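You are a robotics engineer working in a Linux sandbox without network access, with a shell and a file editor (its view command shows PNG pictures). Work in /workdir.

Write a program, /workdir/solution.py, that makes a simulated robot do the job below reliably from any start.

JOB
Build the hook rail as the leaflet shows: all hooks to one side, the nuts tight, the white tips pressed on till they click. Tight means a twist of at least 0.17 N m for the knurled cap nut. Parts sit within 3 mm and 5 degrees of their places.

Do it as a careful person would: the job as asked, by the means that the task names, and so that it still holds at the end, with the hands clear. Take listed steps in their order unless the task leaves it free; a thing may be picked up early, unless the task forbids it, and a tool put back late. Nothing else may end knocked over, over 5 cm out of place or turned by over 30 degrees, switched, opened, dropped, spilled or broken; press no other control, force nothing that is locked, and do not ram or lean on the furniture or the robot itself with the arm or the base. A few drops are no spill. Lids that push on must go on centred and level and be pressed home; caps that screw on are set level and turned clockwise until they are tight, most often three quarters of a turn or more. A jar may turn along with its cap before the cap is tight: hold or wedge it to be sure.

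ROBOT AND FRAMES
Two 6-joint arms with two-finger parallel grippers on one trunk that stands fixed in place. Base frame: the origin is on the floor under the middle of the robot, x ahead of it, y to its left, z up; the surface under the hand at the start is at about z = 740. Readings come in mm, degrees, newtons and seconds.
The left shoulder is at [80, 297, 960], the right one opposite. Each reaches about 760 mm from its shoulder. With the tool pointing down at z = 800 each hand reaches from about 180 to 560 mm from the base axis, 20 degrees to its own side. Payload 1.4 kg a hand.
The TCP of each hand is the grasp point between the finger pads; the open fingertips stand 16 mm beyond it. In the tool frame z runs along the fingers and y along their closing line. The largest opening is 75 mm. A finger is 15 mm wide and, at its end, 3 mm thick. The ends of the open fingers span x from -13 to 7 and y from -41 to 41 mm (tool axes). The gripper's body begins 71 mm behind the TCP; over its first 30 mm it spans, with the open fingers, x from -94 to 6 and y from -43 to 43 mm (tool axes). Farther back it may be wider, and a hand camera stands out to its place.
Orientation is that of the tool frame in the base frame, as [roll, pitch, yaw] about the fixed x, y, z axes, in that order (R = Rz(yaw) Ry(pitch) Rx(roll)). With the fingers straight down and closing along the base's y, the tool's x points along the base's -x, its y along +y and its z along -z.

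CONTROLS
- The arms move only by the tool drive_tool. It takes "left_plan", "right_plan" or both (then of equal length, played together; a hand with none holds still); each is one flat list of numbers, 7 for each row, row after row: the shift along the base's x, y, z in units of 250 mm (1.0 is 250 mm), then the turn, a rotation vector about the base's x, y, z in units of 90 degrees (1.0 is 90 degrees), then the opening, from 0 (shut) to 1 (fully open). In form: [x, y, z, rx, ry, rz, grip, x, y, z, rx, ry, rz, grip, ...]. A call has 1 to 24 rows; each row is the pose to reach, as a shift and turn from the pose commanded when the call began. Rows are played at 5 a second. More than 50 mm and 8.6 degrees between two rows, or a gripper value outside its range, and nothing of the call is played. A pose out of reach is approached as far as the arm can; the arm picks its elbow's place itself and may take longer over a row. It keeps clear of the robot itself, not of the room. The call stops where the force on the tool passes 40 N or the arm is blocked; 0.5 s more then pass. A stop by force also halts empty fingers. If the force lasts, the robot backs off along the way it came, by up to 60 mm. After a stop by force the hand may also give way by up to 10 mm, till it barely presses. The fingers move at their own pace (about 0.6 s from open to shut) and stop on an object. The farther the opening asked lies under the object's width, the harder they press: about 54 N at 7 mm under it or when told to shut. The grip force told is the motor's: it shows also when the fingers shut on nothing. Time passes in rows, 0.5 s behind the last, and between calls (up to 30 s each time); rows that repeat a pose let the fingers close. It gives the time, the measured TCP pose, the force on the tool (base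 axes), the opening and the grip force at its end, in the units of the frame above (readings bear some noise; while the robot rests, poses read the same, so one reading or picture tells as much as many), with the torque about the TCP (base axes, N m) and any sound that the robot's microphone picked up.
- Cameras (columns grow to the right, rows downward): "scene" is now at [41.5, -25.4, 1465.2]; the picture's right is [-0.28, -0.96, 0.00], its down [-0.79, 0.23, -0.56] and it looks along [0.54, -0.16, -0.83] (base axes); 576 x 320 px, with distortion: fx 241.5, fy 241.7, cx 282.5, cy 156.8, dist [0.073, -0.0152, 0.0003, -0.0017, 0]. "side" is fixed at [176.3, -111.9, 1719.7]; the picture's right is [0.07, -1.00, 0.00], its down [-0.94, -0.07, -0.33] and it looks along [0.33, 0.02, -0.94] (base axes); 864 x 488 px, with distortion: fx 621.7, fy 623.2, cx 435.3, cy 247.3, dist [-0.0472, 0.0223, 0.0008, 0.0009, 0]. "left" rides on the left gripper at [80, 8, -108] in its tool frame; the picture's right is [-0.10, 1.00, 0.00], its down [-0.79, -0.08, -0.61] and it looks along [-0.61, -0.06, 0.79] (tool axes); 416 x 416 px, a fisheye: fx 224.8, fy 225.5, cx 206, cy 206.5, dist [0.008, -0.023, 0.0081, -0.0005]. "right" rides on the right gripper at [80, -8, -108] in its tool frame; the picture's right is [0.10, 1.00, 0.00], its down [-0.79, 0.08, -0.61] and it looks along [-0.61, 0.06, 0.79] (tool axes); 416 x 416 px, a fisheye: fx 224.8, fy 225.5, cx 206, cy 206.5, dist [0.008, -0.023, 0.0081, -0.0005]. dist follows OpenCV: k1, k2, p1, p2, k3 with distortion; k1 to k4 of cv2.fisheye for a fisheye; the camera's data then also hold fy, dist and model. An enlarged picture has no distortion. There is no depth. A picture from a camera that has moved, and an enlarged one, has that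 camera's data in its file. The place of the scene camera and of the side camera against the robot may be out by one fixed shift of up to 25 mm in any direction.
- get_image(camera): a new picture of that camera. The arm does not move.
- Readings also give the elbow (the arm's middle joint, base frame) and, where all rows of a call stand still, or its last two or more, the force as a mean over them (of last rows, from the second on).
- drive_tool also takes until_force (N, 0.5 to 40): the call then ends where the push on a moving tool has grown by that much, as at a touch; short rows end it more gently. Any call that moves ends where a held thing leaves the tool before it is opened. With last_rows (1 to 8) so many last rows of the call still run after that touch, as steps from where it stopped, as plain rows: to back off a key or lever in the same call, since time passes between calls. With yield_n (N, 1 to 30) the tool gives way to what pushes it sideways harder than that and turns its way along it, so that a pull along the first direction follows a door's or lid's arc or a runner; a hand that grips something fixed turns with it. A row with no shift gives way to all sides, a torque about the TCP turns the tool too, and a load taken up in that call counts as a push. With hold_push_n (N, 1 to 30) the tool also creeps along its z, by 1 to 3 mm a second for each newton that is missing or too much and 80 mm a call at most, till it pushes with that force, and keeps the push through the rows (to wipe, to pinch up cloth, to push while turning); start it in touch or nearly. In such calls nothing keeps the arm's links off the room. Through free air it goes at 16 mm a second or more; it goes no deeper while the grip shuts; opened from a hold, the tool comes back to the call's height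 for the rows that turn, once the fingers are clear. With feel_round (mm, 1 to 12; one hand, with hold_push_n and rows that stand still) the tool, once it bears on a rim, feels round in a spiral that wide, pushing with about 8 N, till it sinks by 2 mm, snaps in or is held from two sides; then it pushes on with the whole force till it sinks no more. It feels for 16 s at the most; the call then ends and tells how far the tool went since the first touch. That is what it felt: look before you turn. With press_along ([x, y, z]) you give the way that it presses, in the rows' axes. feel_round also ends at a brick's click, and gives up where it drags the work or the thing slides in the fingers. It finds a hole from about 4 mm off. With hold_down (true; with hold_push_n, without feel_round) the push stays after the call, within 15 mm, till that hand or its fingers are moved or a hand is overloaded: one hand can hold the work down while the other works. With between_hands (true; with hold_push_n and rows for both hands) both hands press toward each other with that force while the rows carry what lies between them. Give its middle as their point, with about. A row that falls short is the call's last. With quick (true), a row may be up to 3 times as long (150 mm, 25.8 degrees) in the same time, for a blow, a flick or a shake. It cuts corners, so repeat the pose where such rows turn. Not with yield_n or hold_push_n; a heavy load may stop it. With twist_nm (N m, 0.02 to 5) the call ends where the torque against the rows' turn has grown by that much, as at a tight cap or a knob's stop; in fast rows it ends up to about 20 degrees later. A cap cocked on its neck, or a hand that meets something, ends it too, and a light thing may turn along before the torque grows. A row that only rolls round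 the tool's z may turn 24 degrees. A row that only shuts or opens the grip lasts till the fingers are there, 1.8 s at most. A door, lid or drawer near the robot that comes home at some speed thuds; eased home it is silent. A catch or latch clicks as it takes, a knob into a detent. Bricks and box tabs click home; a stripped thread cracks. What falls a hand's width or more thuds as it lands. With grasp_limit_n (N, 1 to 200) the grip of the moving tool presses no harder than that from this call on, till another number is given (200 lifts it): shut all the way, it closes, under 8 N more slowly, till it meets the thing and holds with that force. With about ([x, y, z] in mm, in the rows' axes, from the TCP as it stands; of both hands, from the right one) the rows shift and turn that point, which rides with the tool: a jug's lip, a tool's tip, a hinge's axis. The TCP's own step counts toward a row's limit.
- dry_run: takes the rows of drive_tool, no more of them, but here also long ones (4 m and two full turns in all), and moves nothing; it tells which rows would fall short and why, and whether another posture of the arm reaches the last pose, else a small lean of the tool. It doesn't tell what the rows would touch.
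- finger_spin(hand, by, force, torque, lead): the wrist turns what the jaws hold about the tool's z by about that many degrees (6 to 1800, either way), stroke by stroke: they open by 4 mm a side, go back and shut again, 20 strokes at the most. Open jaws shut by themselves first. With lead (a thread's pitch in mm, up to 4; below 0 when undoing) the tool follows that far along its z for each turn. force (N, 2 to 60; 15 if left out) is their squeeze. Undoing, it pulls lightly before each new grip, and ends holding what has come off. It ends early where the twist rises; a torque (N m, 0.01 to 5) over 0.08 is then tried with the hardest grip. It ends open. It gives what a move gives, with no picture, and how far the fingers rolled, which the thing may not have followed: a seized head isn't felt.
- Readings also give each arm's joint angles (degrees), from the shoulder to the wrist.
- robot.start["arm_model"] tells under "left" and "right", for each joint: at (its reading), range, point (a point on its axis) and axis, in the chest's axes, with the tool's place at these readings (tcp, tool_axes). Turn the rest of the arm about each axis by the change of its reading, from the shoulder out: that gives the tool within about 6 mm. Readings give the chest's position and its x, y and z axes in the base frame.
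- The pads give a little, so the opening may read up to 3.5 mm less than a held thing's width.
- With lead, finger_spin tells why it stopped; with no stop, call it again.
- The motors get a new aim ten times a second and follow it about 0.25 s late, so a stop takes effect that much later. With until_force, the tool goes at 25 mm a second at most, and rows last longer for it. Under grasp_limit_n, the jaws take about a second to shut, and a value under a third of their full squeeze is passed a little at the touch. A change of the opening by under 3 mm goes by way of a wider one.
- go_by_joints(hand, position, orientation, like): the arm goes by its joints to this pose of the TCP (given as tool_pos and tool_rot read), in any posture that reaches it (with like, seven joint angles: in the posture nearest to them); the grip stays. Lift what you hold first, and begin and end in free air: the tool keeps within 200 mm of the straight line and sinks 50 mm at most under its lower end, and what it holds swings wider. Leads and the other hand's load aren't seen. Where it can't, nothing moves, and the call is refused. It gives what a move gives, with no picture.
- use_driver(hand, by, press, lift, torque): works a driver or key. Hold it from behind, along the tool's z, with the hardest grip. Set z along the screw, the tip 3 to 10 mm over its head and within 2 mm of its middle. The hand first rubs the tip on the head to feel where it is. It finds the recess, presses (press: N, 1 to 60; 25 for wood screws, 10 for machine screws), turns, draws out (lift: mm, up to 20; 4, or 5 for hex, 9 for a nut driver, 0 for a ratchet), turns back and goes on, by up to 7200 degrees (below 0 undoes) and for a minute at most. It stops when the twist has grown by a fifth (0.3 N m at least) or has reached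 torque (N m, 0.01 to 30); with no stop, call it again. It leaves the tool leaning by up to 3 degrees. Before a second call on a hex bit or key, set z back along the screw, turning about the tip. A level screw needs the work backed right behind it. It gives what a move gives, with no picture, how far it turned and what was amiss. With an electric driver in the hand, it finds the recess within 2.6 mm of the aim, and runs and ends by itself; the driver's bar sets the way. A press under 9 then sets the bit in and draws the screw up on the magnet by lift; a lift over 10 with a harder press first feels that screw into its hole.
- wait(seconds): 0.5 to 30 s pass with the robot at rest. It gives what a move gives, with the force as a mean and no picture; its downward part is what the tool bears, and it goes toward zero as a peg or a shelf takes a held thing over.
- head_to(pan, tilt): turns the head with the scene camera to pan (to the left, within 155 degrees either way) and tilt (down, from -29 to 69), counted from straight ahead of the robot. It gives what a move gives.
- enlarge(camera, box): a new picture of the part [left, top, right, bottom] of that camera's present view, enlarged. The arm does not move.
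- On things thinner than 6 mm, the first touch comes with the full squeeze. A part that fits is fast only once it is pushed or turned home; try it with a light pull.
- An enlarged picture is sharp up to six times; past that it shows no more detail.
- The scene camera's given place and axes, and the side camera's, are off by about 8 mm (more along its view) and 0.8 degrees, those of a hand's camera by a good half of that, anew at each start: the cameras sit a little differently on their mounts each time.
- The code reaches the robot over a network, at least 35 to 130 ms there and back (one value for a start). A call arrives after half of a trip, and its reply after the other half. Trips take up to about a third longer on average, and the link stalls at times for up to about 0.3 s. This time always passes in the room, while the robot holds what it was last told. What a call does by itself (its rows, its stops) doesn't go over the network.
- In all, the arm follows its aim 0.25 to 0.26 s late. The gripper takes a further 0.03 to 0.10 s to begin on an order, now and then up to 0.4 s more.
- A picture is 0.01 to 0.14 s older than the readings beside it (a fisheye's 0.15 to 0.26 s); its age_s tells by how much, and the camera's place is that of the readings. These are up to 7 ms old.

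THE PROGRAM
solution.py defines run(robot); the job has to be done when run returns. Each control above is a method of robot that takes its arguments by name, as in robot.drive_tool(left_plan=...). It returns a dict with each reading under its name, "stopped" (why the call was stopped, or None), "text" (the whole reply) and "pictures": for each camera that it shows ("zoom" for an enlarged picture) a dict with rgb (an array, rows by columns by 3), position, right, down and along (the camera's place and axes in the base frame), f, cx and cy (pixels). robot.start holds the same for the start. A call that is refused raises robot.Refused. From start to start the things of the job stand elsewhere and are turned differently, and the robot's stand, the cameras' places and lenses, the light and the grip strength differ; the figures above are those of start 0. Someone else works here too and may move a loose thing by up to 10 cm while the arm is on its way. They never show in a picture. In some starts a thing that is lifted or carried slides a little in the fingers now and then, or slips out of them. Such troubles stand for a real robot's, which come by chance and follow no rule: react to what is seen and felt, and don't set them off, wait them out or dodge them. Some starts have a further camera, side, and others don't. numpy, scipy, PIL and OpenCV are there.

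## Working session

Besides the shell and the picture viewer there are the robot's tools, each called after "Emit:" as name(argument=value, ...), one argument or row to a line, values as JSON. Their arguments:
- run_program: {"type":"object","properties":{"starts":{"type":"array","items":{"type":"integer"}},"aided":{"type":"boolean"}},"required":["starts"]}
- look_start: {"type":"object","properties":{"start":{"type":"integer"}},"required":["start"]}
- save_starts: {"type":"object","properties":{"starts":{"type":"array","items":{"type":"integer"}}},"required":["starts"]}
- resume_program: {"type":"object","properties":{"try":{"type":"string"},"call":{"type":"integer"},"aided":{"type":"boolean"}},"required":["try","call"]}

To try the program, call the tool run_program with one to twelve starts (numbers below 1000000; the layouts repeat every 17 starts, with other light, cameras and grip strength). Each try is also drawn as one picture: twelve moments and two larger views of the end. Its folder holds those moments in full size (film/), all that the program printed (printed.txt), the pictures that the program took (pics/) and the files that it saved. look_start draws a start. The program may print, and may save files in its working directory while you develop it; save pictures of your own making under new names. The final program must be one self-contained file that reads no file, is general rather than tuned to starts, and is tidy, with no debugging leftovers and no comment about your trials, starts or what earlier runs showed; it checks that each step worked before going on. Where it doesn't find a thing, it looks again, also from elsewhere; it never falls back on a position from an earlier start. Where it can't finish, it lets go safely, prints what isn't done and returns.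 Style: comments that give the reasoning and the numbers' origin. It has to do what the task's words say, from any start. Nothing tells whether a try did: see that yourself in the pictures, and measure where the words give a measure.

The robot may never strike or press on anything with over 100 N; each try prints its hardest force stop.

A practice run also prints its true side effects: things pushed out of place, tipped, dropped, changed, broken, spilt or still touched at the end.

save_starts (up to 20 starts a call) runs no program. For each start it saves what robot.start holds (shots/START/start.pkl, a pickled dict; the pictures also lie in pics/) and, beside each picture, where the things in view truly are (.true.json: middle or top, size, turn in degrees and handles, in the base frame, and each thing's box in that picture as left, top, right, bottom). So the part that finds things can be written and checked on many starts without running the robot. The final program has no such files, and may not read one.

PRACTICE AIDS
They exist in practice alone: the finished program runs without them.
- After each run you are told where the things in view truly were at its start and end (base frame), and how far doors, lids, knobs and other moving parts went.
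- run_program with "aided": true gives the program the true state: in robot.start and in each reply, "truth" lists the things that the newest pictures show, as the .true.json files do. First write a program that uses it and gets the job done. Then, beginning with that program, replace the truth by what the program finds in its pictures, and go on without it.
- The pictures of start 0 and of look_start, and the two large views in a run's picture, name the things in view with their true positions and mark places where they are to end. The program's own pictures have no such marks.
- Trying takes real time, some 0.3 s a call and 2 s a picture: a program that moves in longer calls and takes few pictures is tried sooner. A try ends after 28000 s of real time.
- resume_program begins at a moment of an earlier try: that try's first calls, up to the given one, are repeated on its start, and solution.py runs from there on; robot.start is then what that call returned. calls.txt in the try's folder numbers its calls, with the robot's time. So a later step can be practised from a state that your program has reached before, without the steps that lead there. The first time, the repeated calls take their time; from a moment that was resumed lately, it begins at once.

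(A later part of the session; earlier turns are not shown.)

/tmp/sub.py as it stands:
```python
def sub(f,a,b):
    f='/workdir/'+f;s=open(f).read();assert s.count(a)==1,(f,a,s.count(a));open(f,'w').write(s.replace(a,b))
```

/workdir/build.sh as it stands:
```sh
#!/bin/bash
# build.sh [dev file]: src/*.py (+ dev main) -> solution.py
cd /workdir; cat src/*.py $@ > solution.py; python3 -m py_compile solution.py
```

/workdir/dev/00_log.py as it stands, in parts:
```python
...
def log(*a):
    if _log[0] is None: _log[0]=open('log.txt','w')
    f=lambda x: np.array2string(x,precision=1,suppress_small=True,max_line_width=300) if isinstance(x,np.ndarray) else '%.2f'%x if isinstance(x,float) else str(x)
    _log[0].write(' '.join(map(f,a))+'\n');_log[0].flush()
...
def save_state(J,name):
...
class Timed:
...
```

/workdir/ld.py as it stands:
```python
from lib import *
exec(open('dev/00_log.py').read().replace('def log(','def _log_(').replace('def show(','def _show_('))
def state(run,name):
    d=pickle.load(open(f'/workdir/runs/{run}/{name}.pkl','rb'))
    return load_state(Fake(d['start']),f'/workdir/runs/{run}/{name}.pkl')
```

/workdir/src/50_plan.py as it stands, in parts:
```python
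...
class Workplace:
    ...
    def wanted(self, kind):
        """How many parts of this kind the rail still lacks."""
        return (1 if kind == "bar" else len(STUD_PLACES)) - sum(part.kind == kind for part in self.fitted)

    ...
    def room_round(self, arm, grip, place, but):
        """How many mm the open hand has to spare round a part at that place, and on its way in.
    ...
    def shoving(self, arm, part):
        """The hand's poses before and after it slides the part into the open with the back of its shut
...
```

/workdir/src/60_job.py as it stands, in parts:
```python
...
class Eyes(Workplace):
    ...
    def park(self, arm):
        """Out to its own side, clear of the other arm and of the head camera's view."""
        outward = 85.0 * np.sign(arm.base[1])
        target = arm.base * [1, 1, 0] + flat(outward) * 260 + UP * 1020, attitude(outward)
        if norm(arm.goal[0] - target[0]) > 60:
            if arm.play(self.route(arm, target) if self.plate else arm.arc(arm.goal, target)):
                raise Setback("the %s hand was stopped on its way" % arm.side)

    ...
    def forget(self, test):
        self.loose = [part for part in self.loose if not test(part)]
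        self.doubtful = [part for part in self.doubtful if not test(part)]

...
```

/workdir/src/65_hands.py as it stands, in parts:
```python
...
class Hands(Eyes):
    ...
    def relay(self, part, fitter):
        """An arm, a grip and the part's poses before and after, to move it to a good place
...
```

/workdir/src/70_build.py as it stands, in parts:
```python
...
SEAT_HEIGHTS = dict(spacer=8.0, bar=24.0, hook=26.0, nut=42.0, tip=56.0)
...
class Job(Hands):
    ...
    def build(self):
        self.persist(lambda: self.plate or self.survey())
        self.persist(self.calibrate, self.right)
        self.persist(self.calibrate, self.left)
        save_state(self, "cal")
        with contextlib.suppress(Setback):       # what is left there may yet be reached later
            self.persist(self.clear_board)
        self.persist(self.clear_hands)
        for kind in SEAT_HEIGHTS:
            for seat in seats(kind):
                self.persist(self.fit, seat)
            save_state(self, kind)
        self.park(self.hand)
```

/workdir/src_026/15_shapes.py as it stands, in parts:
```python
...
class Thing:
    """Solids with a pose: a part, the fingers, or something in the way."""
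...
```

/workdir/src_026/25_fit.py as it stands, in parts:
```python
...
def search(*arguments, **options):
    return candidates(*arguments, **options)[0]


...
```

```bash
cd /workdir && grep -n "failures" -r src && cat > src/80_run.py <<'EOF'


def run(robot):
    job = Job(robot)
    try:
        job.build()
        print("The hook rail is built.")
    except (Setback, robot.Refused) as trouble:
        print("Not done, because %s. The rail still lacks: %s." % (trouble, job.lacking()))
    finally:
        job.withdraw()
EOF
cat > /tmp/p2.py <<'EOF'
from sub import sub
sub('src/70_build.py','''            save_state(self, kind)
        self.park(self.hand)
''','''            save_state(self, kind)

    def lacking(self):
        items = ["%d x %s" % (self.wanted(kind), kind) for kind in SEAT_HEIGHTS if self.wanted(kind)]
        return ", ".join(["the last nut's tightening"] * (self.turned is not None) + items)

    def withdraw(self):
        """Lay down what a hand still holds, and take the hands away from the work."""
        for step in (self.clear_hands, lambda: self.park(self.right), lambda: self.park(self.left)):
            with contextlib.suppress(Setback, self.robot.Refused):
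                step()
''')
EOF
PYTHONPATH=. python3 /tmp/p2.py
cat > dev/main.py <<'EOF'

_run=run
def run(robot):
    import builtins
    global print
    print=log
    try:
        _run(Timed(robot));log('END')
    except Exception:
        import traceback;log('FAILED',traceback.format_exc())
EOF
grep -n "DONE" stats.py *.py | grep -v solution | head; cat stats.py
export OMP_NUM_THREADS=1; time timeout 500 python3 tplan.py runs/026_start* 2>&1 | cut -c1-260
```

```text
src/50_plan.py:88:        self.failures = []       # grips that have failed, each with where the part stood
src/50_plan.py:150:            failed = sum(grip.like(other) and norm(part.pos - pos) < 12 for other, pos in self.failures)
src/65_hands.py:57:        self.failures.append((grip, part.pos))
src/65_hands.py:64:        self.failures.pop()
src/70_build.py:276:        self.failures, used = [], 0
import sys,re,glob,collections
S=collections.defaultdict(list)
for d in sys.argv[1:]:
  for f in sorted(glob.glob('/workdir/runs/%s_*/log.txt'%d)):
    kind=None
    for l in open(f):
        w=l.split()
        if l.startswith('== fetch'): kind=w[2];cur=dict(p=0,s=0,t=None,d=None,tilt=w[3]);S[kind].append(cur)
        elif l.startswith('peck'): cur['p']+=1;cur['d']=float(w[4]);cur['at']=(w[1],w[2])
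        elif l.startswith('shake'): cur['s']+=1;cur['d']=float(w[1])
        elif l.startswith('touch'): cur['t']=float(w[1])
for k,v in S.items():
    v=[c for c in v if c['p']]
    print(k,len(v),'pecks',dict(sorted(collections.Counter(c['p'] for c in v).items())),'shakes',dict(sorted(collections.Counter(c['s'] for c in v).items())))
    print('   depth',' '.join('%.0f'%c['d'] for c in v));print('   touch',' '.join('%.1f'%c['t'] for c in v if c['t'] is not None))
    print('   late',[(c['tilt'],)+c['at'] for c in v if c['p']>1])
026_start34 | spacer F30 l15>F0 l0>F0 l25>F0 | bar F5(90,-12) | hook F15(210,0) F5 F20 r0>F0 | nut F15[10:204] F30[0:204] l0>F0[0:204] l52>F0[0:204] | tip F0 F0 F0 F15 7s
026_start35 | spacer F0 F5 F15 F20 | bar F0(90,0) | hook F-10 F0 F5 rp0>F0 | nut F0[0:204] F0[0:204] F30[0:204] r40>F0[0:204] | tip F0 F0 F0 r-40>F0 8s
026_start38 | spacer F0 F0 F0 F0 | bar F0(90,0) | hook F0 F0(150,0) F20(195,0) r0>F0(165,0) | nut F0[0:204] F0[0:204] F25[0:204] l0>F0[0:204] | tip F0 F0 F10 F25 6s
026_start40 | spacer F0 F15 F25 F30 | bar F0(90,0) | hook F0 F0 F0 rp0>F0 | nut F0[0:204] F0[0:204] F0[0:204] - | tip F0 F0 F0 F15 5s
026_start41 | spacer F0 F0 F0 F25 | bar F10(90,0) | hook F0 F0(150,0) F5 F20(210,0) | nut F0[0:204] F15[0:204] F30[0:204] l0>F0[0:204] | tip F0 F0 F0 F25 4s
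026_start43 | spacer F10 F0 F0 l15>F0 | bar F5(90,-8) | hook F0(-30,0) F0(150,0) F10 r0>F0(195,0) | nut F10[10:204] F15[0:204] F30[0:204] l40>F0[0:204] | tip F0 F0 F0 F0 6s
026_start44 | spacer F0 F0 F15 F25 | bar F0(90,0) | hook F0(165,0) F0(165,0) F0 F0(150,0) | nut F0[0:204] F0[0:204] F30[0:204] l0>F0[0:204] | tip F0 F0 F0 - 4s
026_start46 | spacer F0 F30 l15>F0 l0>F0 | bar F0(90,-4) | hook F0 F0 F0 r20>F0(165,0) | nut F20[0:204] F20[0:204] l0>F0[0:204] - | tip F0 F0 F0 F30 3s
026_start47 | spacer F0 F15 F30 l20>F0 | bar F20(90,0) | hook F0 r0>F0 r0>F0(165,0) r20>F0(165,0) | nut F0[0:204] F30[0:204] l0>F0[0:204] l0>F0[0:204] | tip F20 F20 F30 F30 7s
026_start48 | spacer LEFT0 F30 r35>F0 l0>F0 | bar F5(90,-12) | hook r0>LEFT10 F10(210,0) F0(195,0) rp40>F0 | nut LEFT0[5:204] F10[10:204] l10>F0[0:204] l25>F0[0:204] | tip LEFT15 F0 F0 F0 5s
026_start49 | spacer F0 F25 F30 l0>F0 | bar F0(90,-8) | hook F0 F0 F25 F25 | nut F0[0:204] F0[0:204] F0[0:204] F15[0:204] | tip F0 F25 F0 F15 4s
026_start65 | spacer LEFT0 F30 r35>F0 l0>F0 | bar F10(90,-8) | hook r0>LEFT10 F10(210,0) F0(195,0) rp40>F0 | nut LEFT10[10:204] F10[10:204] l10>F0[0:204] l25>F0[0:204] | tip LEFT15 F0 F0 F0 5s
real	1m28.344s
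user	2m46.180s
sys	0m4.903s
```

```bash
cd /workdir && export OMP_NUM_THREADS=1; ls runs/029_start52 | head -20; grep -v "settle\|route\|^    " runs/029_start52/log.txt | sed -n 1,200p | grep -n "survey\|==\|found\|SETBACK" | head -20 | cut -c1-330
cat > /tmp/t6.py <<'EOF'
import sys,re;sys.path.insert(0,'/workdir')
from ld import *
J=state('029_start52','cal');A=J.right
print([(p.kind,p.pos.round()) for p in J.loose if p.pos[0]<300])
J.forget(lambda p:p.kind=='tip' and p.pos[0]<260)
part=Thing('tip',(206+float(sys.argv[1]),-83+float(sys.argv[2]),740));J.loose.append(part)
for k in range(6):
    mv=J.relay(part,A)
    print(mv and (mv[0].side,mv[1].tilt,round(mv[2].yaw),round(J.room_round(mv[0],mv[1],mv[2],part),1)))
    if not mv: break
    J.failures.append((mv[1],part.pos))
pl=J.shoving(A,part);print(pl and (pl[0][0].round(),pl[0][1][:,2].round(2),pl[2].round()))
EOF
python3 /tmp/t6.py 0 0
```

```text
cal.pkl
calls.txt
film
film.png
log.txt
pics
printed.txt
solution.py
v000_map.jpg
v000_map.pkl
v001_fingers.jpg
v001_fingers.pkl
v002_fingers.jpg
v002_fingers.pkl
v003_plate.jpg
v003_plate.pkl
v004_stud.jpg
v004_stud.pkl
v005_stud.jpg
v005_stud.pkl
1:survey 10.30 bar 497 -117, hook 503 -561, hook 416 -448, hook 259 -323, hook 238 -420, nut 619 82, nut 395 231, nut 262 -175, nut 253 -59, spacer 565 -43, spacer 486 91, spacer 448 31, spacer 317 64, tip 340 -247, tip 307 -101, tip 231 -510, tip 203 -20, doubtful  [ 419.8 -189.4  740. ]
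25:== clear hook 0 -29.59 right [ 237.8 -420.1  740. ] [ 320. -520.  740.] 107.90
32:== clear tip -40 10.00 right [202.7 -19.5 740. ] [260.  20. 740.] 207.10
35:SETBACK a tip is not where it was 222.70
37:survey 232.40 bar 497 -117, hook 503 -561, hook 416 -448, hook 259 -323, hook 320 -519, nut 619 82, nut 395 231, nut 262 -175, nut 253 -59, spacer 565 -43, spacer 486 91, spacer 448 31, spacer 317 64, tip 340 -247, tip 307 -101, tip 231 -510, doubtful tip 203 -20, tip 218 -71, [ 419.4 -189.6  739. ]
38:== examine tip [202.7 -19.5 740. ] right 255.30
39:  found 0 [] [] []
40:== examine tip [217.9 -70.9 740. ] right 266.90
41:  found 1 tip [217.  -73.  739.9] 0.00
42:  found 0 [] [] []
43:== clear tip -40 20.00 right [217.  -73.  739.9] [260.  20. 740.] 266.90
47:SETBACK the fingers missed a tip 291.30
49:survey 300.90 bar 497 -118, hook 503 -561, hook 416 -448, hook 259 -323, hook 320 -519, nut 619 82, nut 395 231, nut 262 -175, nut 253 -59, spacer 565 -43, spacer 486 91, spacer 448 31, spacer 317 64, tip 340 -247, tip 307 -101, tip 231 -510, doubtful tip 217 -73, [ 419.4 -189.6  739. ]
50:== examine tip [217. -73. 740.] right 322.30
51:  found 1 tip [216.8 -72.9 739.8] 0.00
52:  found 0 [] [] []
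53:== clear tip -40 20.00 right [216.8 -72.9 739.8] [260.  20. 740.] 322.30
57:SETBACK the fingers missed a tip 346.50
59:survey 356.00 bar 497 -117, hook 503 -561, hook 416 -448, hook 259 -323, hook 320 -519, nut 619 82, nut 395 231, nut 262 -175, nut 253 -59, spacer 565 -43, spacer 486 91, spacer 448 31, spacer 317 64, tip 340 -247, tip 307 -101, tip 231 -510, doubtful tip 217 -73, [ 419.4 -189.6  739. ]
60:== examine tip [216.8 -72.9 740. ] right 377.70
[('hook', array([ 259., -323.,  740.])), ('hook', array([ 238., -420.,  740.])), ('nut', array([ 262., -175.,  740.])), ('nut', array([253., -59., 740.])), ('tip', array([ 231., -510.,  740.])), ('tip', array([203., -20., 740.]))]
('left', 52, -150, np.float64(2.7))
('left', 52, -150, np.float64(2.7))
None
(array([193., -76., 759.]), array([-0.53,  0.36, -0.77]), array([ 54., -37.,  -0.]))
```

```bash
cd /workdir && export OMP_NUM_THREADS=1; python3 /tmp/t6.py 11 10; ./build.sh dev/00_log.py dev/main.py; python3 - <<'EOF'
used=set(list(range(0,9))+[10,11,13,14,16]+list(range(17,29))+[30,31,33,34,35,38,40,41,43,44,46,47,48,49,52,61,65,78,95])
import collections
full={'022':[], }
import glob,re
for b in ('022','024','026'):
    print(b,sorted(int(d.split('start')[1])%17 for d in glob.glob('/workdir/runs/%s_start*'%b) if re.search(r'start\d+$',d)))
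EOF
```

```text
[('hook', array([ 259., -323.,  740.])), ('hook', array([ 238., -420.,  740.])), ('nut', array([ 262., -175.,  740.])), ('nut', array([253., -59., 740.])), ('tip', array([ 231., -510.,  740.])), ('tip', array([203., -20., 740.]))]
('left', 48, -150, np.float64(5.1))
('left', 48, -150, np.float64(5.1))
None
(array([205., -68., 761.]), array([-0.36,  0.22, -0.91]), array([ 43., -27.,  -0.]))
022 [0, 1, 2, 3, 4, 5, 6, 7, 8, 9, 10, 11]
024 [0, 1, 2, 3, 5, 6, 8, 10, 11, 13, 14, 16]
026 [0, 1, 4, 6, 7, 9, 10, 12, 13, 14, 14, 15]
```

Emit:
run_program(
  starts=[112,69,53,54,56,59,62,67,82,66,63,55],
)

```text
start 112: the program ran to its end; ended at 1380 s after 773 calls; force stops 0; side effects: none; picture: runs/030_start112/film.png
truly, at the start (base frame, mm): wall plate middle [387.0, -180.0, 768.0], turned -92.0 degrees; face bar middle [475.0, -157.0, 757.0], turned -92.0 degrees; rail spacer middle [299.0, -155.0, 748.0], turned -25.0 degrees; rail hook middle [305.0, -296.0, 760.0], turned 18.0 degrees; rail spacer middle [451.0, 57.0, 748.0], turned 91.0 degrees; rail hook middle [401.0, -445.0, 760.0], turned -155.0 degrees; rail spacer middle [261.0, -77.0, 748.0], turned -14.0 degrees; rail hook middle [474.0, -405.0, 760.0], turned 30.0 degrees; rail spacer middle [361.0, 176.0, 748.0], turned -159.0 degrees; rail hook middle [289.0, -514.0, 760.0], turned -7.0 degrees; knurled cap nut middle [520.0, 220.0, 751.0], turned 173.0 degrees; hook tip middle [175.0, -245.0, 748.0], turned 93.0 degrees; knurled cap nut middle [257.0, 46.0, 751.0], turned 4.0 degrees; hook tip middle [314.0, -104.0, 748.0], turned 53.0 degrees; knurled cap nut middle [256.0, -3.0, 751.0], turned 135.0 degrees; hook tip middle [330.0, 121.0, 748.0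], turned -171.0 degrees
truly, at the end (base frame, mm): wall plate middle [387.0, -179.0, 768.0], turned -92.0 degrees; face bar middle [387.0, -179.0, 767.0], turned -92.0 degrees; rail spacer middle [391.0, -51.0, 756.0], turned -17.0 degrees; rail hook middle [375.0, -51.0, 786.0], turned -92.0 degrees; rail spacer middle [386.0, -221.0, 756.0], turned 61.0 degrees; rail hook middle [370.0, -221.0, 786.0], turned -91.0 degrees; rail spacer middle [388.0, -137.0, 756.0], turned -38.0 degrees; rail hook middle [367.0, -306.0, 786.0], turned -91.0 degrees; rail spacer middle [383.0, -306.0, 756.0], turned 140.0 degrees; rail hook middle [372.0, -136.0, 786.0], turned -91.0 degrees; knurled cap nut middle [383.0, -306.0, 793.0], turned 117.0 degrees; hook tip middle [345.0, -50.0, 805.0], turned 68.0 degrees; knurled cap nut middle [389.0, -136.0, 793.0], turned -161.0 degrees; hook tip middle [342.0, -135.0, 805.0], turned -39.0 degrees; knurled cap nut middle [391.0, -51.0, 793.0], turned -14.0 degrees; hook tip middle [337.0, -305.0, 804.0], turned 128.0 degrees

start 69: the program ran to its end; ended at 815 s after 455 calls; force stops 0; side effects: none; picture: runs/030_start69/film.png
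truly, at the start (base frame, mm): wall plate middle [407.0, -201.0, 768.0], turned -89.0 degrees; face bar middle [483.0, -127.0, 757.0], turned -89.0 degrees; rail spacer middle [433.0, 20.0, 748.0], turned -17.0 degrees; rail hook middle [242.0, -442.0, 760.0], turned 63.0 degrees; rail spacer middle [548.0, -53.0, 748.0], turned -172.0 degrees; rail hook middle [492.0, -555.0, 760.0], turned -179.0 degrees; rail spacer middle [303.0, 52.0, 748.0], turned -90.0 degrees; rail hook middle [408.0, -443.0, 760.0], turned 168.0 degrees; rail spacer middle [470.0, 80.0, 748.0], turned 111.0 degrees; rail hook middle [239.0, -350.0, 760.0], turned -34.0 degrees; knurled cap nut middle [241.0, -71.0, 751.0], turned 38.0 degrees; hook tip middle [295.0, -113.0, 748.0], turned -74.0 degrees; knurled cap nut middle [600.0, 71.0, 751.0], turned -148.0 degrees; hook tip middle [190.0, -32.0, 748.0], turned -166.0 degrees; knurled cap nut middle [380.0, 220.0, 751.0], turned 11.0 degrees; hook tip middle [221.0, -525.0, 748.0], turned -110.0 degrees
truly, at the end (base frame, mm): wall plate middle [407.0, -201.0, 768.0], turned -89.0 degrees; face bar middle [440.0, -166.0, 750.0], turned -89.0 degrees; rail spacer middle [406.0, -158.0, 756.0], turned -1.0 degrees; rail hook middle [296.0, -543.0, 760.0], turned -89.0 degrees; rail spacer middle [407.0, -243.0, 756.0], turned 168.0 degrees; rail hook middle [492.0, -555.0, 760.0], turned -179.0 degrees; rail spacer middle [406.0, -73.0, 756.0], turned -135.0 degrees; rail hook middle [408.0, -443.0, 760.0], turned 168.0 degrees; rail spacer middle [408.0, -328.0, 756.0], turned 59.0 degrees; rail hook middle [239.0, -350.0, 760.0], turned -34.0 degrees; knurled cap nut middle [241.0, -71.0, 751.0], turned 38.0 degrees; hook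 tip middle [295.0, -113.0, 748.0], turned -74.0 degrees; knurled cap nut middle [600.0, 71.0, 751.0], turned -148.0 degrees; hook tip middle [314.0, -362.0, 748.0], turned 105.0 degrees; knurled cap nut middle [380.0, 220.0, 751.0], turned 11.0 degrees; hook tip middle [221.0, -525.0, 748.0], turned -110.0 degrees

start 53: the program ran to its end; ended at 1407 s after 796 calls; force stops 0; side effects: none; picture: runs/030_start53/film.png
truly, at the start (base frame, mm): wall plate middle [489.0, -133.0, 768.0], turned -85.0 degrees; face bar middle [580.0, -100.0, 757.0], turned -90.0 degrees; rail spacer middle [453.0, 232.0, 748.0], turned -14.0 degrees; rail hook middle [308.0, -235.0, 760.0], turned 92.0 degrees; rail spacer middle [415.0, 129.0, 748.0], turned -157.0 degrees; rail hook middle [604.0, -423.0, 760.0], turned -107.0 degrees; rail spacer middle [435.0, 181.0, 748.0], turned -90.0 degrees; rail hook middle [482.0, -371.0, 760.0], turned -39.0 degrees; rail spacer middle [634.0, 271.0, 748.0], turned 0.0 degrees; rail hook middle [344.0, -447.0, 760.0], turned -62.0 degrees; knurled cap nut middle [670.0, 86.0, 751.0], turned -3.0 degrees; hook tip middle [416.0, -113.0, 748.0], turned -19.0 degrees; knurled cap nut middle [390.0, -19.0, 751.0], turned 114.0 degrees; hook tip middle [281.0, -275.0, 748.0], turned 13.0 degrees; knurled cap nut middle [364.0, -179.0, 751.0], turned 126.0 degrees; hook tip middle [383.0, -75.0, 748.0], turned 69.0 degrees
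truly, at the end (base frame, mm): wall plate middle [491.0, -130.0, 768.0], turned -85.0 degrees; face bar middle [492.0, -130.0, 767.0], turned -85.0 degrees; rail spacer middle [496.0, -172.0, 756.0], turned -95.0 degrees; rail hook middle [487.0, -259.0, 786.0], turned -85.0 degrees; rail spacer middle [480.0, -3.0, 756.0], turned -158.0 degrees; rail hook middle [479.0, -175.0, 786.0], turned -84.0 degrees; rail spacer middle [487.0, -87.0, 756.0], turned -116.0 degrees; rail hook middle [471.0, -90.0, 786.0], turned -84.0 degrees; rail spacer middle [504.0, -257.0, 756.0], turned -98.0 degrees; rail hook middle [464.0, -5.0, 786.0], turned -84.0 degrees; knurled cap nut middle [503.0, -257.0, 793.0], turned -68.0 degrees; hook tip middle [457.0, -262.0, 804.0], turned -54.0 degrees; knurled cap nut middle [495.0, -172.0, 793.0], turned 96.0 degrees; hook tip middle [434.0, -8.0, 805.0], turned -51.0 degrees; knurled cap nut middle [479.0, -3.0, 793.0], turned 126.0 degrees; hook tip middle [449.0, -178.0, 805.0], turned -5.0 degrees

start 54: the program ran to its end; ended at 1357 s after 761 calls; force stops 0; side effects: none; picture: runs/030_start54/film.png
truly, at the start (base frame, mm): wall plate middle [430.0, -150.0, 768.0], turned -90.0 degrees; face bar middle [521.0, -100.0, 757.0], turned -89.0 degrees; rail spacer middle [334.0, -41.0, 748.0], turned -64.0 degrees; rail hook middle [279.0, -348.0, 760.0], turned 92.0 degrees; rail spacer middle [376.0, 167.0, 748.0], turned -37.0 degrees; rail hook middle [594.0, -368.0, 760.0], turned 31.0 degrees; rail spacer middle [339.0, 122.0, 748.0], turned 76.0 degrees; rail hook middle [374.0, -564.0, 760.0], turned 117.0 degrees; rail spacer middle [589.0, 28.0, 748.0], turned 107.0 degrees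; rail hook middle [557.0, -483.0, 760.0], turned -108.0 degrees; knurled cap nut middle [301.0, 61.0, 751.0], turned -91.0 degrees; hook tip middle [298.0, 118.0, 748.0], turned -134.0 degrees; knurled cap nut middle [548.0, 133.0, 751.0], turned 55.0 degrees; hook tip middle [230.0, -2.0, 748.0], turned 136.0 degrees; knurled cap nut middle [653.0, 90.0, 751.0], turned -38.0 degrees; hook tip middle [331.0, -103.0, 748.0], turned 135.0 degrees
truly, at the end (base frame, mm): wall plate middle [436.0, -149.0, 768.0], turned -90.0 degrees; face bar middle [436.0, -150.0, 767.0], turned -90.0 degrees; rail spacer middle [437.0, -21.0, 756.0], turned -67.0 degrees; rail hook middle [419.0, -277.0, 786.0], turned -90.0 degrees; rail spacer middle [436.0, -192.0, 756.0], turned -78.0 degrees; rail hook middle [420.0, -107.0, 786.0], turned -90.0 degrees; rail spacer middle [436.0, -106.0, 756.0], turned 115.0 degrees; rail hook middle [421.0, -22.0, 786.0], turned -89.0 degrees; rail spacer middle [435.0, -277.0, 756.0], turned 73.0 degrees; rail hook middle [420.0, -192.0, 786.0], turned -90.0 degrees; knurled cap nut middle [436.0, -22.0, 793.0], turned -125.0 degrees; hook tip middle [389.0, -192.0, 805.0], turned 116.0 degrees; knurled cap nut middle [436.0, -192.0, 793.0], turned -18.0 degrees; hook tip middle [390.0, -107.0, 805.0], turned 95.0 degrees; knurled cap nut middle [435.0, -277.0, 793.0], turned -131.0 degrees; hook tip middle [390.0, -23.0, 805.0], turned 116.0 degrees

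start 56: the program ran to its end; ended at 1398 s after 811 calls; force stops 0; side effects: none; picture: runs/030_start56/film.png
truly, at the start (base frame, mm): wall plate middle [468.0, -179.0, 768.0], turned -91.0 degrees; face bar middle [577.0, -179.0, 757.0], turned -98.0 degrees; rail spacer middle [393.0, -75.0, 748.0], turned 10.0 degrees; rail hook middle [684.0, -532.0, 760.0], turned 35.0 degrees; rail spacer middle [355.0, 79.0, 748.0], turned -61.0 degrees; rail hook middle [423.0, -537.0, 760.0], turned 84.0 degrees; rail spacer middle [287.0, 39.0, 748.0], turned -44.0 degrees; rail hook middle [350.0, -251.0, 760.0], turned 101.0 degrees; rail spacer middle [468.0, 73.0, 748.0], turned 94.0 degrees; rail hook middle [471.0, -461.0, 760.0], turned 92.0 degrees; knurled cap nut middle [291.0, 174.0, 751.0], turned -41.0 degrees; hook tip middle [571.0, 49.0, 748.0], turned -149.0 degrees; knurled cap nut middle [346.0, -13.0, 751.0], turned 38.0 degrees; hook tip middle [378.0, -398.0, 748.0], turned 31.0 degrees; knurled cap nut middle [302.0, -87.0, 751.0], turned 150.0 degrees; hook tip middle [633.0, 111.0, 748.0], turned 141.0 degrees
truly, at the end (base frame, mm): wall plate middle [471.0, -175.0, 768.0], turned -91.0 degrees; face bar middle [471.0, -175.0, 767.0], turned -91.0 degrees; rail spacer middle [474.0, -48.0, 756.0], turned -63.0 degrees; rail hook middle [452.0, -303.0, 786.0], turned -91.0 degrees; rail spacer middle [470.0, -218.0, 756.0], turned -32.0 degrees; rail hook middle [456.0, -133.0, 786.0], turned -91.0 degrees; rail spacer middle [472.0, -132.0, 756.0], turned -86.0 degrees; rail hook middle [458.0, -47.0, 786.0], turned -92.0 degrees; rail spacer middle [468.0, -303.0, 756.0], turned 54.0 degrees; rail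 hook middle [453.0, -218.0, 786.0], turned -91.0 degrees; knurled cap nut middle [470.0, -218.0, 793.0], turned 135.0 degrees; hook tip middle [423.0, -218.0, 805.0], turned -170.0 degrees; knurled cap nut middle [472.0, -133.0, 793.0], turned -6.0 degrees; hook tip middle [428.0, -46.0, 805.0], turned 90.0 degrees; knurled cap nut middle [473.0, -48.0, 793.0], turned 55.0 degrees; hook tip middle [421.0, -303.0, 805.0], turned 81.0 degrees

start 59: the program ran to its end; ended at 1752 s after 989 calls; force stops 0; side effects: none; picture: runs/030_start59/film.png
truly, at the start (base frame, mm): wall plate middle [431.0, -71.0, 768.0], turned -86.0 degrees; face bar middle [544.0, -72.0, 757.0], turned -91.0 degrees; rail spacer middle [227.0, 171.0, 748.0], turned -32.0 degrees; rail hook middle [369.0, -444.0, 760.0], turned -74.0 degrees; rail spacer middle [479.0, 195.0, 748.0], turned -173.0 degrees; rail hook middle [432.0, -314.0, 760.0], turned 101.0 degrees; rail spacer middle [585.0, 149.0, 748.0], turned -16.0 degrees; rail hook middle [317.0, -211.0, 760.0], turned 114.0 degrees; rail spacer middle [606.0, 88.0, 748.0], turned 61.0 degrees; rail hook middle [573.0, -360.0, 760.0], turned 77.0 degrees; knurled cap nut middle [565.0, 308.0, 751.0], turned 154.0 degrees; hook tip middle [275.0, 132.0, 748.0], turned 88.0 degrees; knurled cap nut middle [497.0, 315.0, 751.0], turned -175.0 degrees; hook tip middle [374.0, 196.0, 748.0], turned -175.0 degrees; knurled cap nut middle [286.0, -129.0, 751.0], turned 156.0 degrees; hook tip middle [373.0, -361.0, 748.0], turned -90.0 degrees
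truly, at the end (base frame, mm): wall plate middle [431.0, -71.0, 768.0], turned -86.0 degrees; face bar middle [432.0, -71.0, 767.0], turned -86.0 degrees; rail spacer middle [423.0, 56.0, 756.0], turned -73.0 degrees; rail hook middle [412.0, -30.0, 786.0], turned -86.0 degrees; rail spacer middle [429.0, -28.0, 756.0], turned 144.0 degrees; rail hook middle [419.0, -115.0, 786.0], turned -85.0 degrees; rail spacer middle [440.0, -198.0, 756.0], turned -87.0 degrees; rail hook middle [407.0, 56.0, 786.0], turned -88.0 degrees; rail spacer middle [434.0, -113.0, 756.0], turned 8.0 degrees; rail hook middle [424.0, -200.0, 786.0], turned -86.0 degrees; knurled cap nut middle [440.0, -198.0, 793.0], turned 34.0 degrees; hook tip middle [389.0, -118.0, 805.0], turned 51.0 degrees; knurled cap nut middle [434.0, -113.0, 793.0], turned 77.0 degrees; hook tip middle [394.0, -202.0, 804.0], turned 139.0 degrees; knurled cap nut middle [423.0, 56.0, 793.0], turned 145.0 degrees; hook tip middle [377.0, 55.0, 805.0], turned 50.0 degrees

start 62: the program ran to its end; ended at 1644 s after 987 calls; force stops 0; side effects: none; picture: runs/030_start62/film.png
truly, at the start (base frame, mm): wall plate middle [478.0, -206.0, 768.0], turned -85.0 degrees; face bar middle [596.0, -344.0, 757.0], turned -86.0 degrees; rail spacer middle [502.0, 39.0, 748.0], turned 81.0 degrees; rail hook middle [337.0, -361.0, 760.0], turned -131.0 degrees; rail spacer middle [335.0, 18.0, 748.0], turned 99.0 degrees; rail hook middle [415.0, -573.0, 760.0], turned -147.0 degrees; rail spacer middle [598.0, -78.0, 748.0], turned -176.0 degrees; rail hook middle [683.0, -593.0, 760.0], turned -154.0 degrees; rail spacer middle [591.0, -8.0, 748.0], turned 179.0 degrees; rail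 hook middle [346.0, -449.0, 760.0], turned 89.0 degrees; knurled cap nut middle [347.0, -215.0, 751.0], turned 135.0 degrees; hook tip middle [402.0, -116.0, 748.0], turned -57.0 degrees; knurled cap nut middle [333.0, -72.0, 751.0], turned -157.0 degrees; hook tip middle [284.0, -212.0, 748.0], turned 96.0 degrees; knurled cap nut middle [363.0, 137.0, 751.0], turned 88.0 degrees; hook tip middle [501.0, -425.0, 748.0], turned 177.0 degrees
truly, at the end (base frame, mm): wall plate middle [482.0, -205.0, 768.0], turned -84.0 degrees; face bar middle [482.0, -205.0, 767.0], turned -85.0 degrees; rail spacer middle [478.0, -163.0, 756.0], turned 57.0 degrees; rail hook middle [454.0, -80.0, 786.0], turned -84.0 degrees; rail spacer middle [469.0, -78.0, 756.0], turned 7.0 degrees; rail hook middle [463.0, -164.0, 786.0], turned -85.0 degrees; rail spacer middle [486.0, -248.0, 756.0], turned 170.0 degrees; rail hook middle [478.0, -333.0, 786.0], turned -85.0 degrees; rail spacer middle [494.0, -332.0, 756.0], turned 140.0 degrees; rail hook middle [470.0, -248.0, 786.0], turned -85.0 degrees; knurled cap nut middle [469.0, -78.0, 793.0], turned 57.0 degrees; hook tip middle [433.0, -167.0, 805.0], turned -92.0 degrees; knurled cap nut middle [478.0, -163.0, 793.0], turned 167.0 degrees; hook tip middle [424.0, -83.0, 805.0], turned 101.0 degrees; knurled cap nut middle [486.0, -247.0, 793.0], turned -92.0 degrees; hook tip middle [440.0, -251.0, 805.0], turned -87.0 degrees

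start 67: the program ran to its end; ended at 1819 s after 1030 calls; force stops 0; side effects: none; picture: runs/030_start67/film.png
truly, at the start (base frame, mm): wall plate middle [522.0, -158.0, 768.0], turned -88.0 degrees; face bar middle [607.0, -175.0, 757.0], turned -85.0 degrees; rail spacer middle [477.0, 238.0, 748.0], turned 174.0 degrees; rail hook middle [352.0, -236.0, 760.0], turned 130.0 degrees; rail spacer middle [341.0, 176.0, 748.0], turned -160.0 degrees; rail hook middle [490.0, -430.0, 760.0], turned 110.0 degrees; rail spacer middle [714.0, 210.0, 748.0], turned -114.0 degrees; rail hook middle [425.0, -212.0, 760.0], turned 172.0 degrees; rail spacer middle [598.0, 27.0, 748.0], turned -152.0 degrees; rail hook middle [674.0, -583.0, 760.0], turned 11.0 degrees; knurled cap nut middle [351.0, 37.0, 751.0], turned -102.0 degrees; hook tip middle [556.0, 144.0, 748.0], turned -169.0 degrees; knurled cap nut middle [410.0, 52.0, 751.0], turned 91.0 degrees; hook tip middle [553.0, -355.0, 748.0], turned -25.0 degrees; knurled cap nut middle [530.0, 210.0, 751.0], turned 89.0 degrees; hook tip middle [359.0, -168.0, 748.0], turned -110.0 degrees
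truly, at the end (base frame, mm): wall plate middle [526.0, -157.0, 768.0], turned -88.0 degrees; face bar middle [525.0, -158.0, 767.0], turned -88.0 degrees; rail spacer middle [527.0, -200.0, 756.0], turned 125.0 degrees; rail hook middle [508.0, -116.0, 786.0], turned -87.0 degrees; rail spacer middle [522.0, -30.0, 756.0], turned 172.0 degrees; rail hook middle [514.0, -285.0, 786.0], turned -88.0 degrees; rail spacer middle [530.0, -285.0, 756.0], turned -130.0 degrees; rail hook middle [505.0, -30.0, 786.0], turned -90.0 degrees; rail spacer middle [525.0, -115.0, 756.0], turned 156.0 degrees; rail hook middle [511.0, -201.0, 786.0], turned -87.0 degrees; knurled cap nut middle [521.0, -30.0, 793.0], turned -133.0 degrees; hook tip middle [484.0, -286.0, 804.0], turned 123.0 degrees; knurled cap nut middle [524.0, -115.0, 793.0], turned -74.0 degrees; hook tip middle [478.0, -117.0, 805.0], turned 16.0 degrees; knurled cap nut middle [528.0, -199.0, 793.0], turned -136.0 degrees; hook tip middle [475.0, -30.0, 805.0], turned -17.0 degrees

start 82: the program ran to its end; ended at 1875 s after 1038 calls; force stops 0; side effects: none; picture: runs/030_start82/film.png
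truly, at the start (base frame, mm): wall plate middle [463.0, -57.0, 768.0], turned -102.0 degrees; face bar middle [571.0, -100.0, 757.0], turned -91.0 degrees; rail spacer middle [628.0, -33.0, 748.0], turned 17.0 degrees; rail hook middle [685.0, -364.0, 760.0], turned 8.0 degrees; rail spacer middle [453.0, 155.0, 748.0], turned 111.0 degrees; rail hook middle [450.0, -442.0, 760.0], turned 129.0 degrees; rail spacer middle [282.0, -15.0, 748.0], turned -28.0 degrees; rail hook middle [500.0, -287.0, 760.0], turned -138.0 degrees; rail spacer middle [495.0, 227.0, 748.0], turned -118.0 degrees; rail hook middle [521.0, -535.0, 760.0], turned 120.0 degrees; knurled cap nut middle [541.0, 153.0, 751.0], turned -153.0 degrees; hook tip middle [412.0, -295.0, 748.0], turned 36.0 degrees; knurled cap nut middle [395.0, 144.0, 751.0], turned 90.0 degrees; hook tip middle [328.0, -157.0, 748.0], turned 130.0 degrees; knurled cap nut middle [617.0, 221.0, 751.0], turned -63.0 degrees; hook tip middle [310.0, -254.0, 748.0], turned -49.0 degrees
truly, at the end (base frame, mm): wall plate middle [462.0, -58.0, 768.0], turned -103.0 degrees; face bar middle [462.0, -58.0, 767.0], turned -103.0 degrees; rail spacer middle [453.0, -100.0, 756.0], turned 34.0 degrees; rail hook middle [418.0, -180.0, 786.0], turned -103.0 degrees; rail spacer middle [471.0, -17.0, 756.0], turned 102.0 degrees; rail hook middle [457.0, -13.0, 786.0], turned -104.0 degrees; rail spacer middle [491.0, 66.0, 756.0], turned -83.0 degrees; rail hook middle [476.0, 69.0, 786.0], turned -103.0 degrees; rail spacer middle [433.0, -182.0, 756.0], turned -179.0 degrees; rail hook middle [437.0, -97.0, 786.0], turned -103.0 degrees; knurled cap nut middle [452.0, -100.0, 793.0], turned -66.0 degrees; hook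 tip middle [408.0, -90.0, 805.0], turned 62.0 degrees; knurled cap nut middle [491.0, 66.0, 793.0], turned -14.0 degrees; hook tip middle [446.0, 76.0, 805.0], turned 158.0 degrees; knurled cap nut middle [433.0, -182.0, 793.0], turned -140.0 degrees; hook tip middle [427.0, -6.0, 805.0], turned -93.0 degrees

start 66: the program ran to its end; ended at 1239 s after 742 calls; force stops 0; side effects: none; picture: runs/030_start66/film.png
truly, at the start (base frame, mm): wall plate middle [462.0, -224.0, 768.0], turned 93.0 degrees; face bar middle [588.0, -201.0, 757.0], turned -77.0 degrees; rail spacer middle [331.0, -1.0, 748.0], turned 153.0 degrees; rail hook middle [479.0, -461.0, 760.0], turned -170.0 degrees; rail spacer middle [554.0, 22.0, 748.0], turned 1.0 degrees; rail hook middle [586.0, -436.0, 760.0], turned -114.0 degrees; rail spacer middle [442.0, 180.0, 748.0], turned -110.0 degrees; rail hook middle [305.0, -427.0, 760.0], turned -103.0 degrees; rail spacer middle [284.0, 218.0, 748.0], turned -82.0 degrees; rail hook middle [559.0, -528.0, 760.0], turned -147.0 degrees; knurled cap nut middle [399.0, -16.0, 751.0], turned 33.0 degrees; hook tip middle [371.0, -118.0, 748.0], turned -30.0 degrees; knurled cap nut middle [499.0, -9.0, 751.0], turned -72.0 degrees; hook tip middle [373.0, 126.0, 748.0], turned 165.0 degrees; knurled cap nut middle [339.0, -65.0, 751.0], turned -175.0 degrees; hook tip middle [434.0, -530.0, 748.0], turned -44.0 degrees
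truly, at the end (base frame, mm): wall plate middle [464.0, -221.0, 768.0], turned 94.0 degrees; face bar middle [464.0, -221.0, 767.0], turned -86.0 degrees; rail spacer middle [455.0, -94.0, 756.0], turned 136.0 degrees; rail hook middle [445.0, -181.0, 786.0], turned -86.0 degrees; rail spacer middle [466.0, -264.0, 756.0], turned -17.0 degrees; rail hook middle [450.0, -265.0, 786.0], turned -86.0 degrees; rail spacer middle [473.0, -349.0, 756.0], turned 163.0 degrees; rail hook middle [440.0, -95.0, 786.0], turned -86.0 degrees; rail spacer middle [460.0, -179.0, 756.0], turned -142.0 degrees; rail hook middle [456.0, -349.0, 786.0], turned -87.0 degrees; knurled cap nut middle [467.0, -264.0, 793.0], turned -134.0 degrees; hook tip middle [415.0, -183.0, 805.0], turned -127.0 degrees; knurled cap nut middle [473.0, -348.0, 793.0], turned 118.0 degrees; hook tip middle [426.0, -351.0, 805.0], turned 108.0 degrees; knurled cap nut middle [461.0, -179.0, 793.0], turned 144.0 degrees; hook tip middle [420.0, -267.0, 805.0], turned -11.0 degrees

start 63: the program ran to its end; ended at 1522 s after 865 calls; force stops 0; side effects: none; picture: runs/030_start63/film.png
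truly, at the start (base frame, mm): wall plate middle [477.0, -232.0, 768.0], turned -88.0 degrees; face bar middle [580.0, -183.0, 757.0], turned -91.0 degrees; rail spacer middle [570.0, 116.0, 748.0], turned -16.0 degrees; rail hook middle [369.0, -228.0, 760.0], turned -163.0 degrees; rail spacer middle [553.0, 193.0, 748.0], turned 47.0 degrees; rail hook middle [302.0, -335.0, 760.0], turned -40.0 degrees; rail spacer middle [528.0, 96.0, 748.0], turned 37.0 degrees; rail hook middle [380.0, -452.0, 760.0], turned -59.0 degrees; rail spacer middle [468.0, -16.0, 748.0], turned 162.0 degrees; rail hook middle [609.0, -447.0, 760.0], turned 78.0 degrees; knurled cap nut middle [492.0, 41.0, 751.0], turned 79.0 degrees; hook tip middle [299.0, 93.0, 748.0], turned 127.0 degrees; knurled cap nut middle [287.0, 8.0, 751.0], turned -147.0 degrees; hook tip middle [384.0, -316.0, 748.0], turned 12.0 degrees; knurled cap nut middle [465.0, 179.0, 751.0], turned -151.0 degrees; hook tip middle [372.0, -108.0, 748.0], turned 91.0 degrees
truly, at the end (base frame, mm): wall plate middle [483.0, -232.0, 768.0], turned -89.0 degrees; face bar middle [483.0, -233.0, 767.0], turned -89.0 degrees; rail spacer middle [484.0, -275.0, 756.0], turned -84.0 degrees; rail hook middle [466.0, -190.0, 786.0], turned -90.0 degrees; rail spacer middle [485.0, -360.0, 756.0], turned -32.0 degrees; rail hook middle [465.0, -105.0, 786.0], turned -90.0 degrees; rail spacer middle [481.0, -190.0, 756.0], turned 7.0 degrees; rail hook middle [468.0, -276.0, 786.0], turned -89.0 degrees; rail spacer middle [480.0, -105.0, 756.0], turned 85.0 degrees; rail hook middle [469.0, -360.0, 786.0], turned -89.0 degrees; knurled cap nut middle [482.0, -190.0, 793.0], turned 37.0 degrees; hook tip middle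 [437.0, -276.0, 805.0], turned 69.0 degrees; knurled cap nut middle [480.0, -105.0, 793.0], turned 170.0 degrees; hook tip middle [435.0, -105.0, 804.0], turned 7.0 degrees; knurled cap nut middle [485.0, -360.0, 793.0], turned 105.0 degrees; hook tip middle [436.0, -190.0, 805.0], turned 52.0 degrees

start 55: the program ran to its end; ended at 1315 s after 762 calls; force stops 0; side effects: none; picture: runs/030_start55/film.png
truly, at the start (base frame, mm): wall plate middle [448.0, -292.0, 768.0], turned -90.0 degrees; face bar middle [530.0, -145.0, 757.0], turned -94.0 degrees; rail spacer middle [254.0, -267.0, 748.0], turned 160.0 degrees; rail hook middle [602.0, -367.0, 760.0], turned -179.0 degrees; rail spacer middle [344.0, -136.0, 748.0], turned 138.0 degrees; rail hook middle [331.0, -268.0, 760.0], turned -139.0 degrees; rail spacer middle [393.0, -44.0, 748.0], turned -138.0 degrees; rail hook middle [354.0, -541.0, 760.0], turned 20.0 degrees; rail spacer middle [350.0, -30.0, 748.0], turned 106.0 degrees; rail hook middle [334.0, -333.0, 760.0], turned 90.0 degrees; knurled cap nut middle [496.0, 86.0, 751.0], turned 95.0 degrees; hook tip middle [601.0, -51.0, 748.0], turned -91.0 degrees; knurled cap nut middle [454.0, 28.0, 751.0], turned 10.0 degrees; hook tip middle [375.0, -203.0, 748.0], turned 30.0 degrees; knurled cap nut middle [522.0, 135.0, 751.0], turned 103.0 degrees; hook tip middle [405.0, 87.0, 748.0], turned 27.0 degrees
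truly, at the end (base frame, mm): wall plate middle [454.0, -293.0, 768.0], turned -90.0 degrees; face bar middle [453.0, -292.0, 767.0], turned -90.0 degrees; rail spacer middle [455.0, -165.0, 756.0], turned 111.0 degrees; rail hook middle [437.0, -335.0, 786.0], turned -90.0 degrees; rail spacer middle [454.0, -250.0, 756.0], turned 121.0 degrees; rail hook middle [438.0, -165.0, 786.0], turned -90.0 degrees; rail spacer middle [454.0, -420.0, 756.0], turned 162.0 degrees; rail hook middle [438.0, -251.0, 786.0], turned -89.0 degrees; rail spacer middle [454.0, -335.0, 756.0], turned 48.0 degrees; rail hook middle [437.0, -420.0, 786.0], turned -91.0 degrees; knurled cap nut middle [454.0, -335.0, 793.0], turned 31.0 degrees; hook tip middle [407.0, -420.0, 805.0], turned -141.0 degrees; knurled cap nut middle [454.0, -250.0, 793.0], turned -111.0 degrees; hook tip middle [408.0, -251.0, 805.0], turned 89.0 degrees; knurled cap nut middle [454.0, -420.0, 793.0], turned 59.0 degrees; hook tip middle [407.0, -335.0, 805.0], turned -33.0 degrees
```

```bash
cd /workdir; for d in runs/030_start*; do echo "$d: $(tail -2 $d/log.txt | tr '\n' ' ' | cut -c1-200)"; grep "SETBACK\|STOP" $d/log.txt | cut -c1-170 | sed 's/^/      /'; done; python3 stats.py 030
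```

```text
runs/030_start112:   route 1 31.28 END 
runs/030_start53:   route 1 30.70 END 
runs/030_start54:   route 1 36.33 END 
runs/030_start55:   route 1 40.36 END 
runs/030_start56:   route 1 31.99 END 
runs/030_start59:   route 1 33.78 END 
      SETBACK a nut does not lie in the hand as it should 188.10
      STOP right stopped in row 2 (right hand): the held thing left the tool; the commanded pose is now the measured one [303.1 -16.  810.2] [0.9 0.5 0. ]
      SETBACK a nut has slipped out of the hand 189.30
      SETBACK a spacer is not where it was 407.80
      SETBACK a hook sticks on its way down 797.60
runs/030_start62: STOP right a row fell short [  72.6 -554.4 1015.9] [ 0.3 -1.3  2. ] END 
      SETBACK a bar sticks on its way down 398.80
      STOP right a row fell short [  73.1 -558.2 1014.8] [ 0.6 -1.3  0.2]
      SETBACK the right hand was stopped on its way 416.50
      SETBACK a bar sticks on its way down 490.10
      STOP right a row fell short [  72.8 -557.7 1016. ] [-0.6 -2.6  1.4]
      SETBACK the right hand was stopped on its way 507.80
      SETBACK a bar sticks on its way down 579.70
      STOP right a row fell short [  74.9 -561.8 1015. ] [ 0.  -1.9  0.8]
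      SETBACK the right hand was stopped on its way 596.90
      STOP right a row fell short [  72.6 -554.4 1015.9] [ 0.3 -1.3  2. ]
runs/030_start63:   route 1 36.51 END 
      SETBACK a hook has slipped out of the hand 500.00
      SETBACK a nut is not where it was 950.50
      SETBACK a tip is not where it was 1398.20
runs/030_start66: STOP right a row fell short [  80.8 -537.7 1016.8] [-0.1  1.4 -1.1] END 
      STOP right a row fell short [  80.8 -537.7 1016.8] [-0.1  1.4 -1.1]
runs/030_start67:   route 1 33.72 END 
      SETBACK a spacer is not where it was 268.30
      SETBACK a hook does not lie in the hand as it should 596.20
      STOP right stopped in row 1 (right hand): the held thing left the tool; the commanded pose is now the measured one [ 470.3 -424.2  810. ] [0.1 0.3 1.3]
      SETBACK a hook has slipped out of the hand 597.80
      SETBACK a hook has slipped out of the hand 865.20
runs/030_start69:   route 1 49.70 END 
      SETBACK a spacer sticks on its way down 468.90
      STOP right stopped in row 13 (right hand): the held thing left the tool; the commanded pose is now the measured one [ 400.1 -191.1  826.1] [-2.5  0.2  0.6]
      SETBACK a bar has slipped out of the hand 586.10
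      SETBACK no bar is to be found 653.20
      SETBACK no bar is to be found 726.50
      SETBACK no bar is to be found 795.30
runs/030_start82:   route 1 36.50 END 
      SETBACK a hook has slipped out of the hand 578.20
      SETBACK a hook sticks on its way down 685.90
      STOP right stopped in row 1 (right hand): the held thing left the tool; the commanded pose is now the measured one [ 650.  -404.2  826.3] [-3.5  0.7  0.6]
      SETBACK a hook has slipped out of the hand 841.90
      SETBACK a tip is not where it was 1757.40
spacer 49 pecks {1: 44, 3: 4, 4: 1} shakes {0: 48, 9: 1}
   depth 48 47 47 47 48 47 48 47 49 48 47 47 47 47 48 48 48 47 48 47 47 48 47 47 48 47 46 48 48 46 47 47 47 46 46 47 48 48 48 48 48 47 46 45 46 48 47 48 48
   touch 1.4 1.6 0.4 -0.2 -0.5 0.3 2.7 2.8 0.3 1.7 0.2 -0.6 2.4 2.2 2.0 1.4 0.7 1.8 0.9 0.8 -0.4 0.5 1.9 2.3 0.6 -0.1 0.5 2.3 -0.6 -1.6 2.0 2.2 1.4 -0.4 -0.5 2.4 0.4 1.7 0.7 1.6 1.9 1.6 0.1 0.2 0.5 -1.3 -0.2 1.1 1.2
   late [('0', '-1.50', '0'), ('20', '-1.50', '0'), ('30', '-1.50', '0'), ('30', '-1.50', '0'), ('0', '0', '1.50')]
bar 14 pecks {1: 9, 2: 1, 3: 4} shakes {0: 5, 1: 3, 4: 2, 5: 1, 9: 3}
   depth 31 31 31 31 31 31 29 29 29 30 30 31 32 32
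   touch 
   late [('0', '-1.50', '0'), ('10', '-1.50', '0'), ('0', '-1.50', '0'), ('0', '-1.50', '0'), ('5', '1.50', '0')]
hook 46 pecks {1: 45, 3: 1} shakes {0: 36, 1: 4, 2: 2, 3: 1, 8: 1, 9: 2}
   depth 25 25 26 26 27 26 24 26 26 26 25 26 26 25 25 25 26 26 26 25 25 26 23 26 25 25 24 27 26 26 26 26 25 26 26 26 25 25 26 27 26 26 9 27 26 26
   touch 1.5 3.7 0.8 0.6 0.1 1.3 1.3 3.3 3.9 0.5 0.3 0.6 1.9 3.2 1.2 4.4 -0.1 1.6 2.5 2.6 -0.7 1.4 1.4 2.6 2.6 -0.4 0.7 1.5 -0.2 -2.1 -0.1 0.8 2.0 0.1 0.4 0.1 0.5 -0.4 0.8 0.1 0.3 2.0 -8.7 -0.4 -0.2 1.2
   late [('0', '-1.50', '0')]
nut 44 pecks {1: 33, 2: 6, 3: 3, 5: 1, 6: 1} shakes {0: 44}
   depth 7 7 7 6 7 7 6 6 7 7 7 7 7 7 7 7 8 6 6 6 7 7 6 6 7 6 6 7 7 6 6 7 6 7 7 7 8 8 7 6 8 6 7 7
   touch 1.3 0.1 0.0 0.5 0.3 2.1 3.3 0.7 0.9 -0.7 1.9 -0.3 0.8 -1.0 -0.7 -0.2 -0.2 1.3 1.0 -0.2 -0.2 -0.3 1.5 0.7 -2.0 -1.3 2.2 0.7 0.3 1.1 0.8 0.1 -0.2 -0.8 -0.0 0.3 -0.2 -1.5 -1.3 -1.8 -3.0 0.3 0.2 -0.8
   late [('0', '-1.50', '0'), ('25', '-1.50', '0'), ('0', '1.50', '0'), ('30', '1.50', '0'), ('0', '-1.50', '0'), ('0', '0', '-1.50'), ('25', '1.50', '0'), ('15', '1.50', '0'), ('10', '1.50', '0'), ('0', '1.50', '0'), ('0', '3', '0')]
tip 44 pecks {1: 41, 2: 2, 3: 1} shakes {0: 44}
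   depth 4 4 4 4 3 4 4 4 4 4 4 4 4 5 4 4 4 4 4 4 5 5 4 5 4 4 4 4 3 4 4 4 4 4 5 4 3 4 4 3 4 4 4 4
   touch -0.9 -0.3 -0.3 -0.1 -0.6 -0.5 1.4 0.3 -1.5 0.7 0.4 0.2 -0.1 -1.7 -0.6 -1.5 -1.4 -0.0 1.1 1.4 -3.0 -1.3 0.1 0.8 -1.0 0.2 0.2 -0.1 -2.9 -1.2 -0.6 -0.4 -1.2 0.7 -0.5 0.7 -0.4 0.5 1.0 0.5 -0.6 -1.3 -2.3 -2.1
   late [('0', '-1.50', '0'), ('0', '1.50', '0'), ('25', '1.50', '0')]
```

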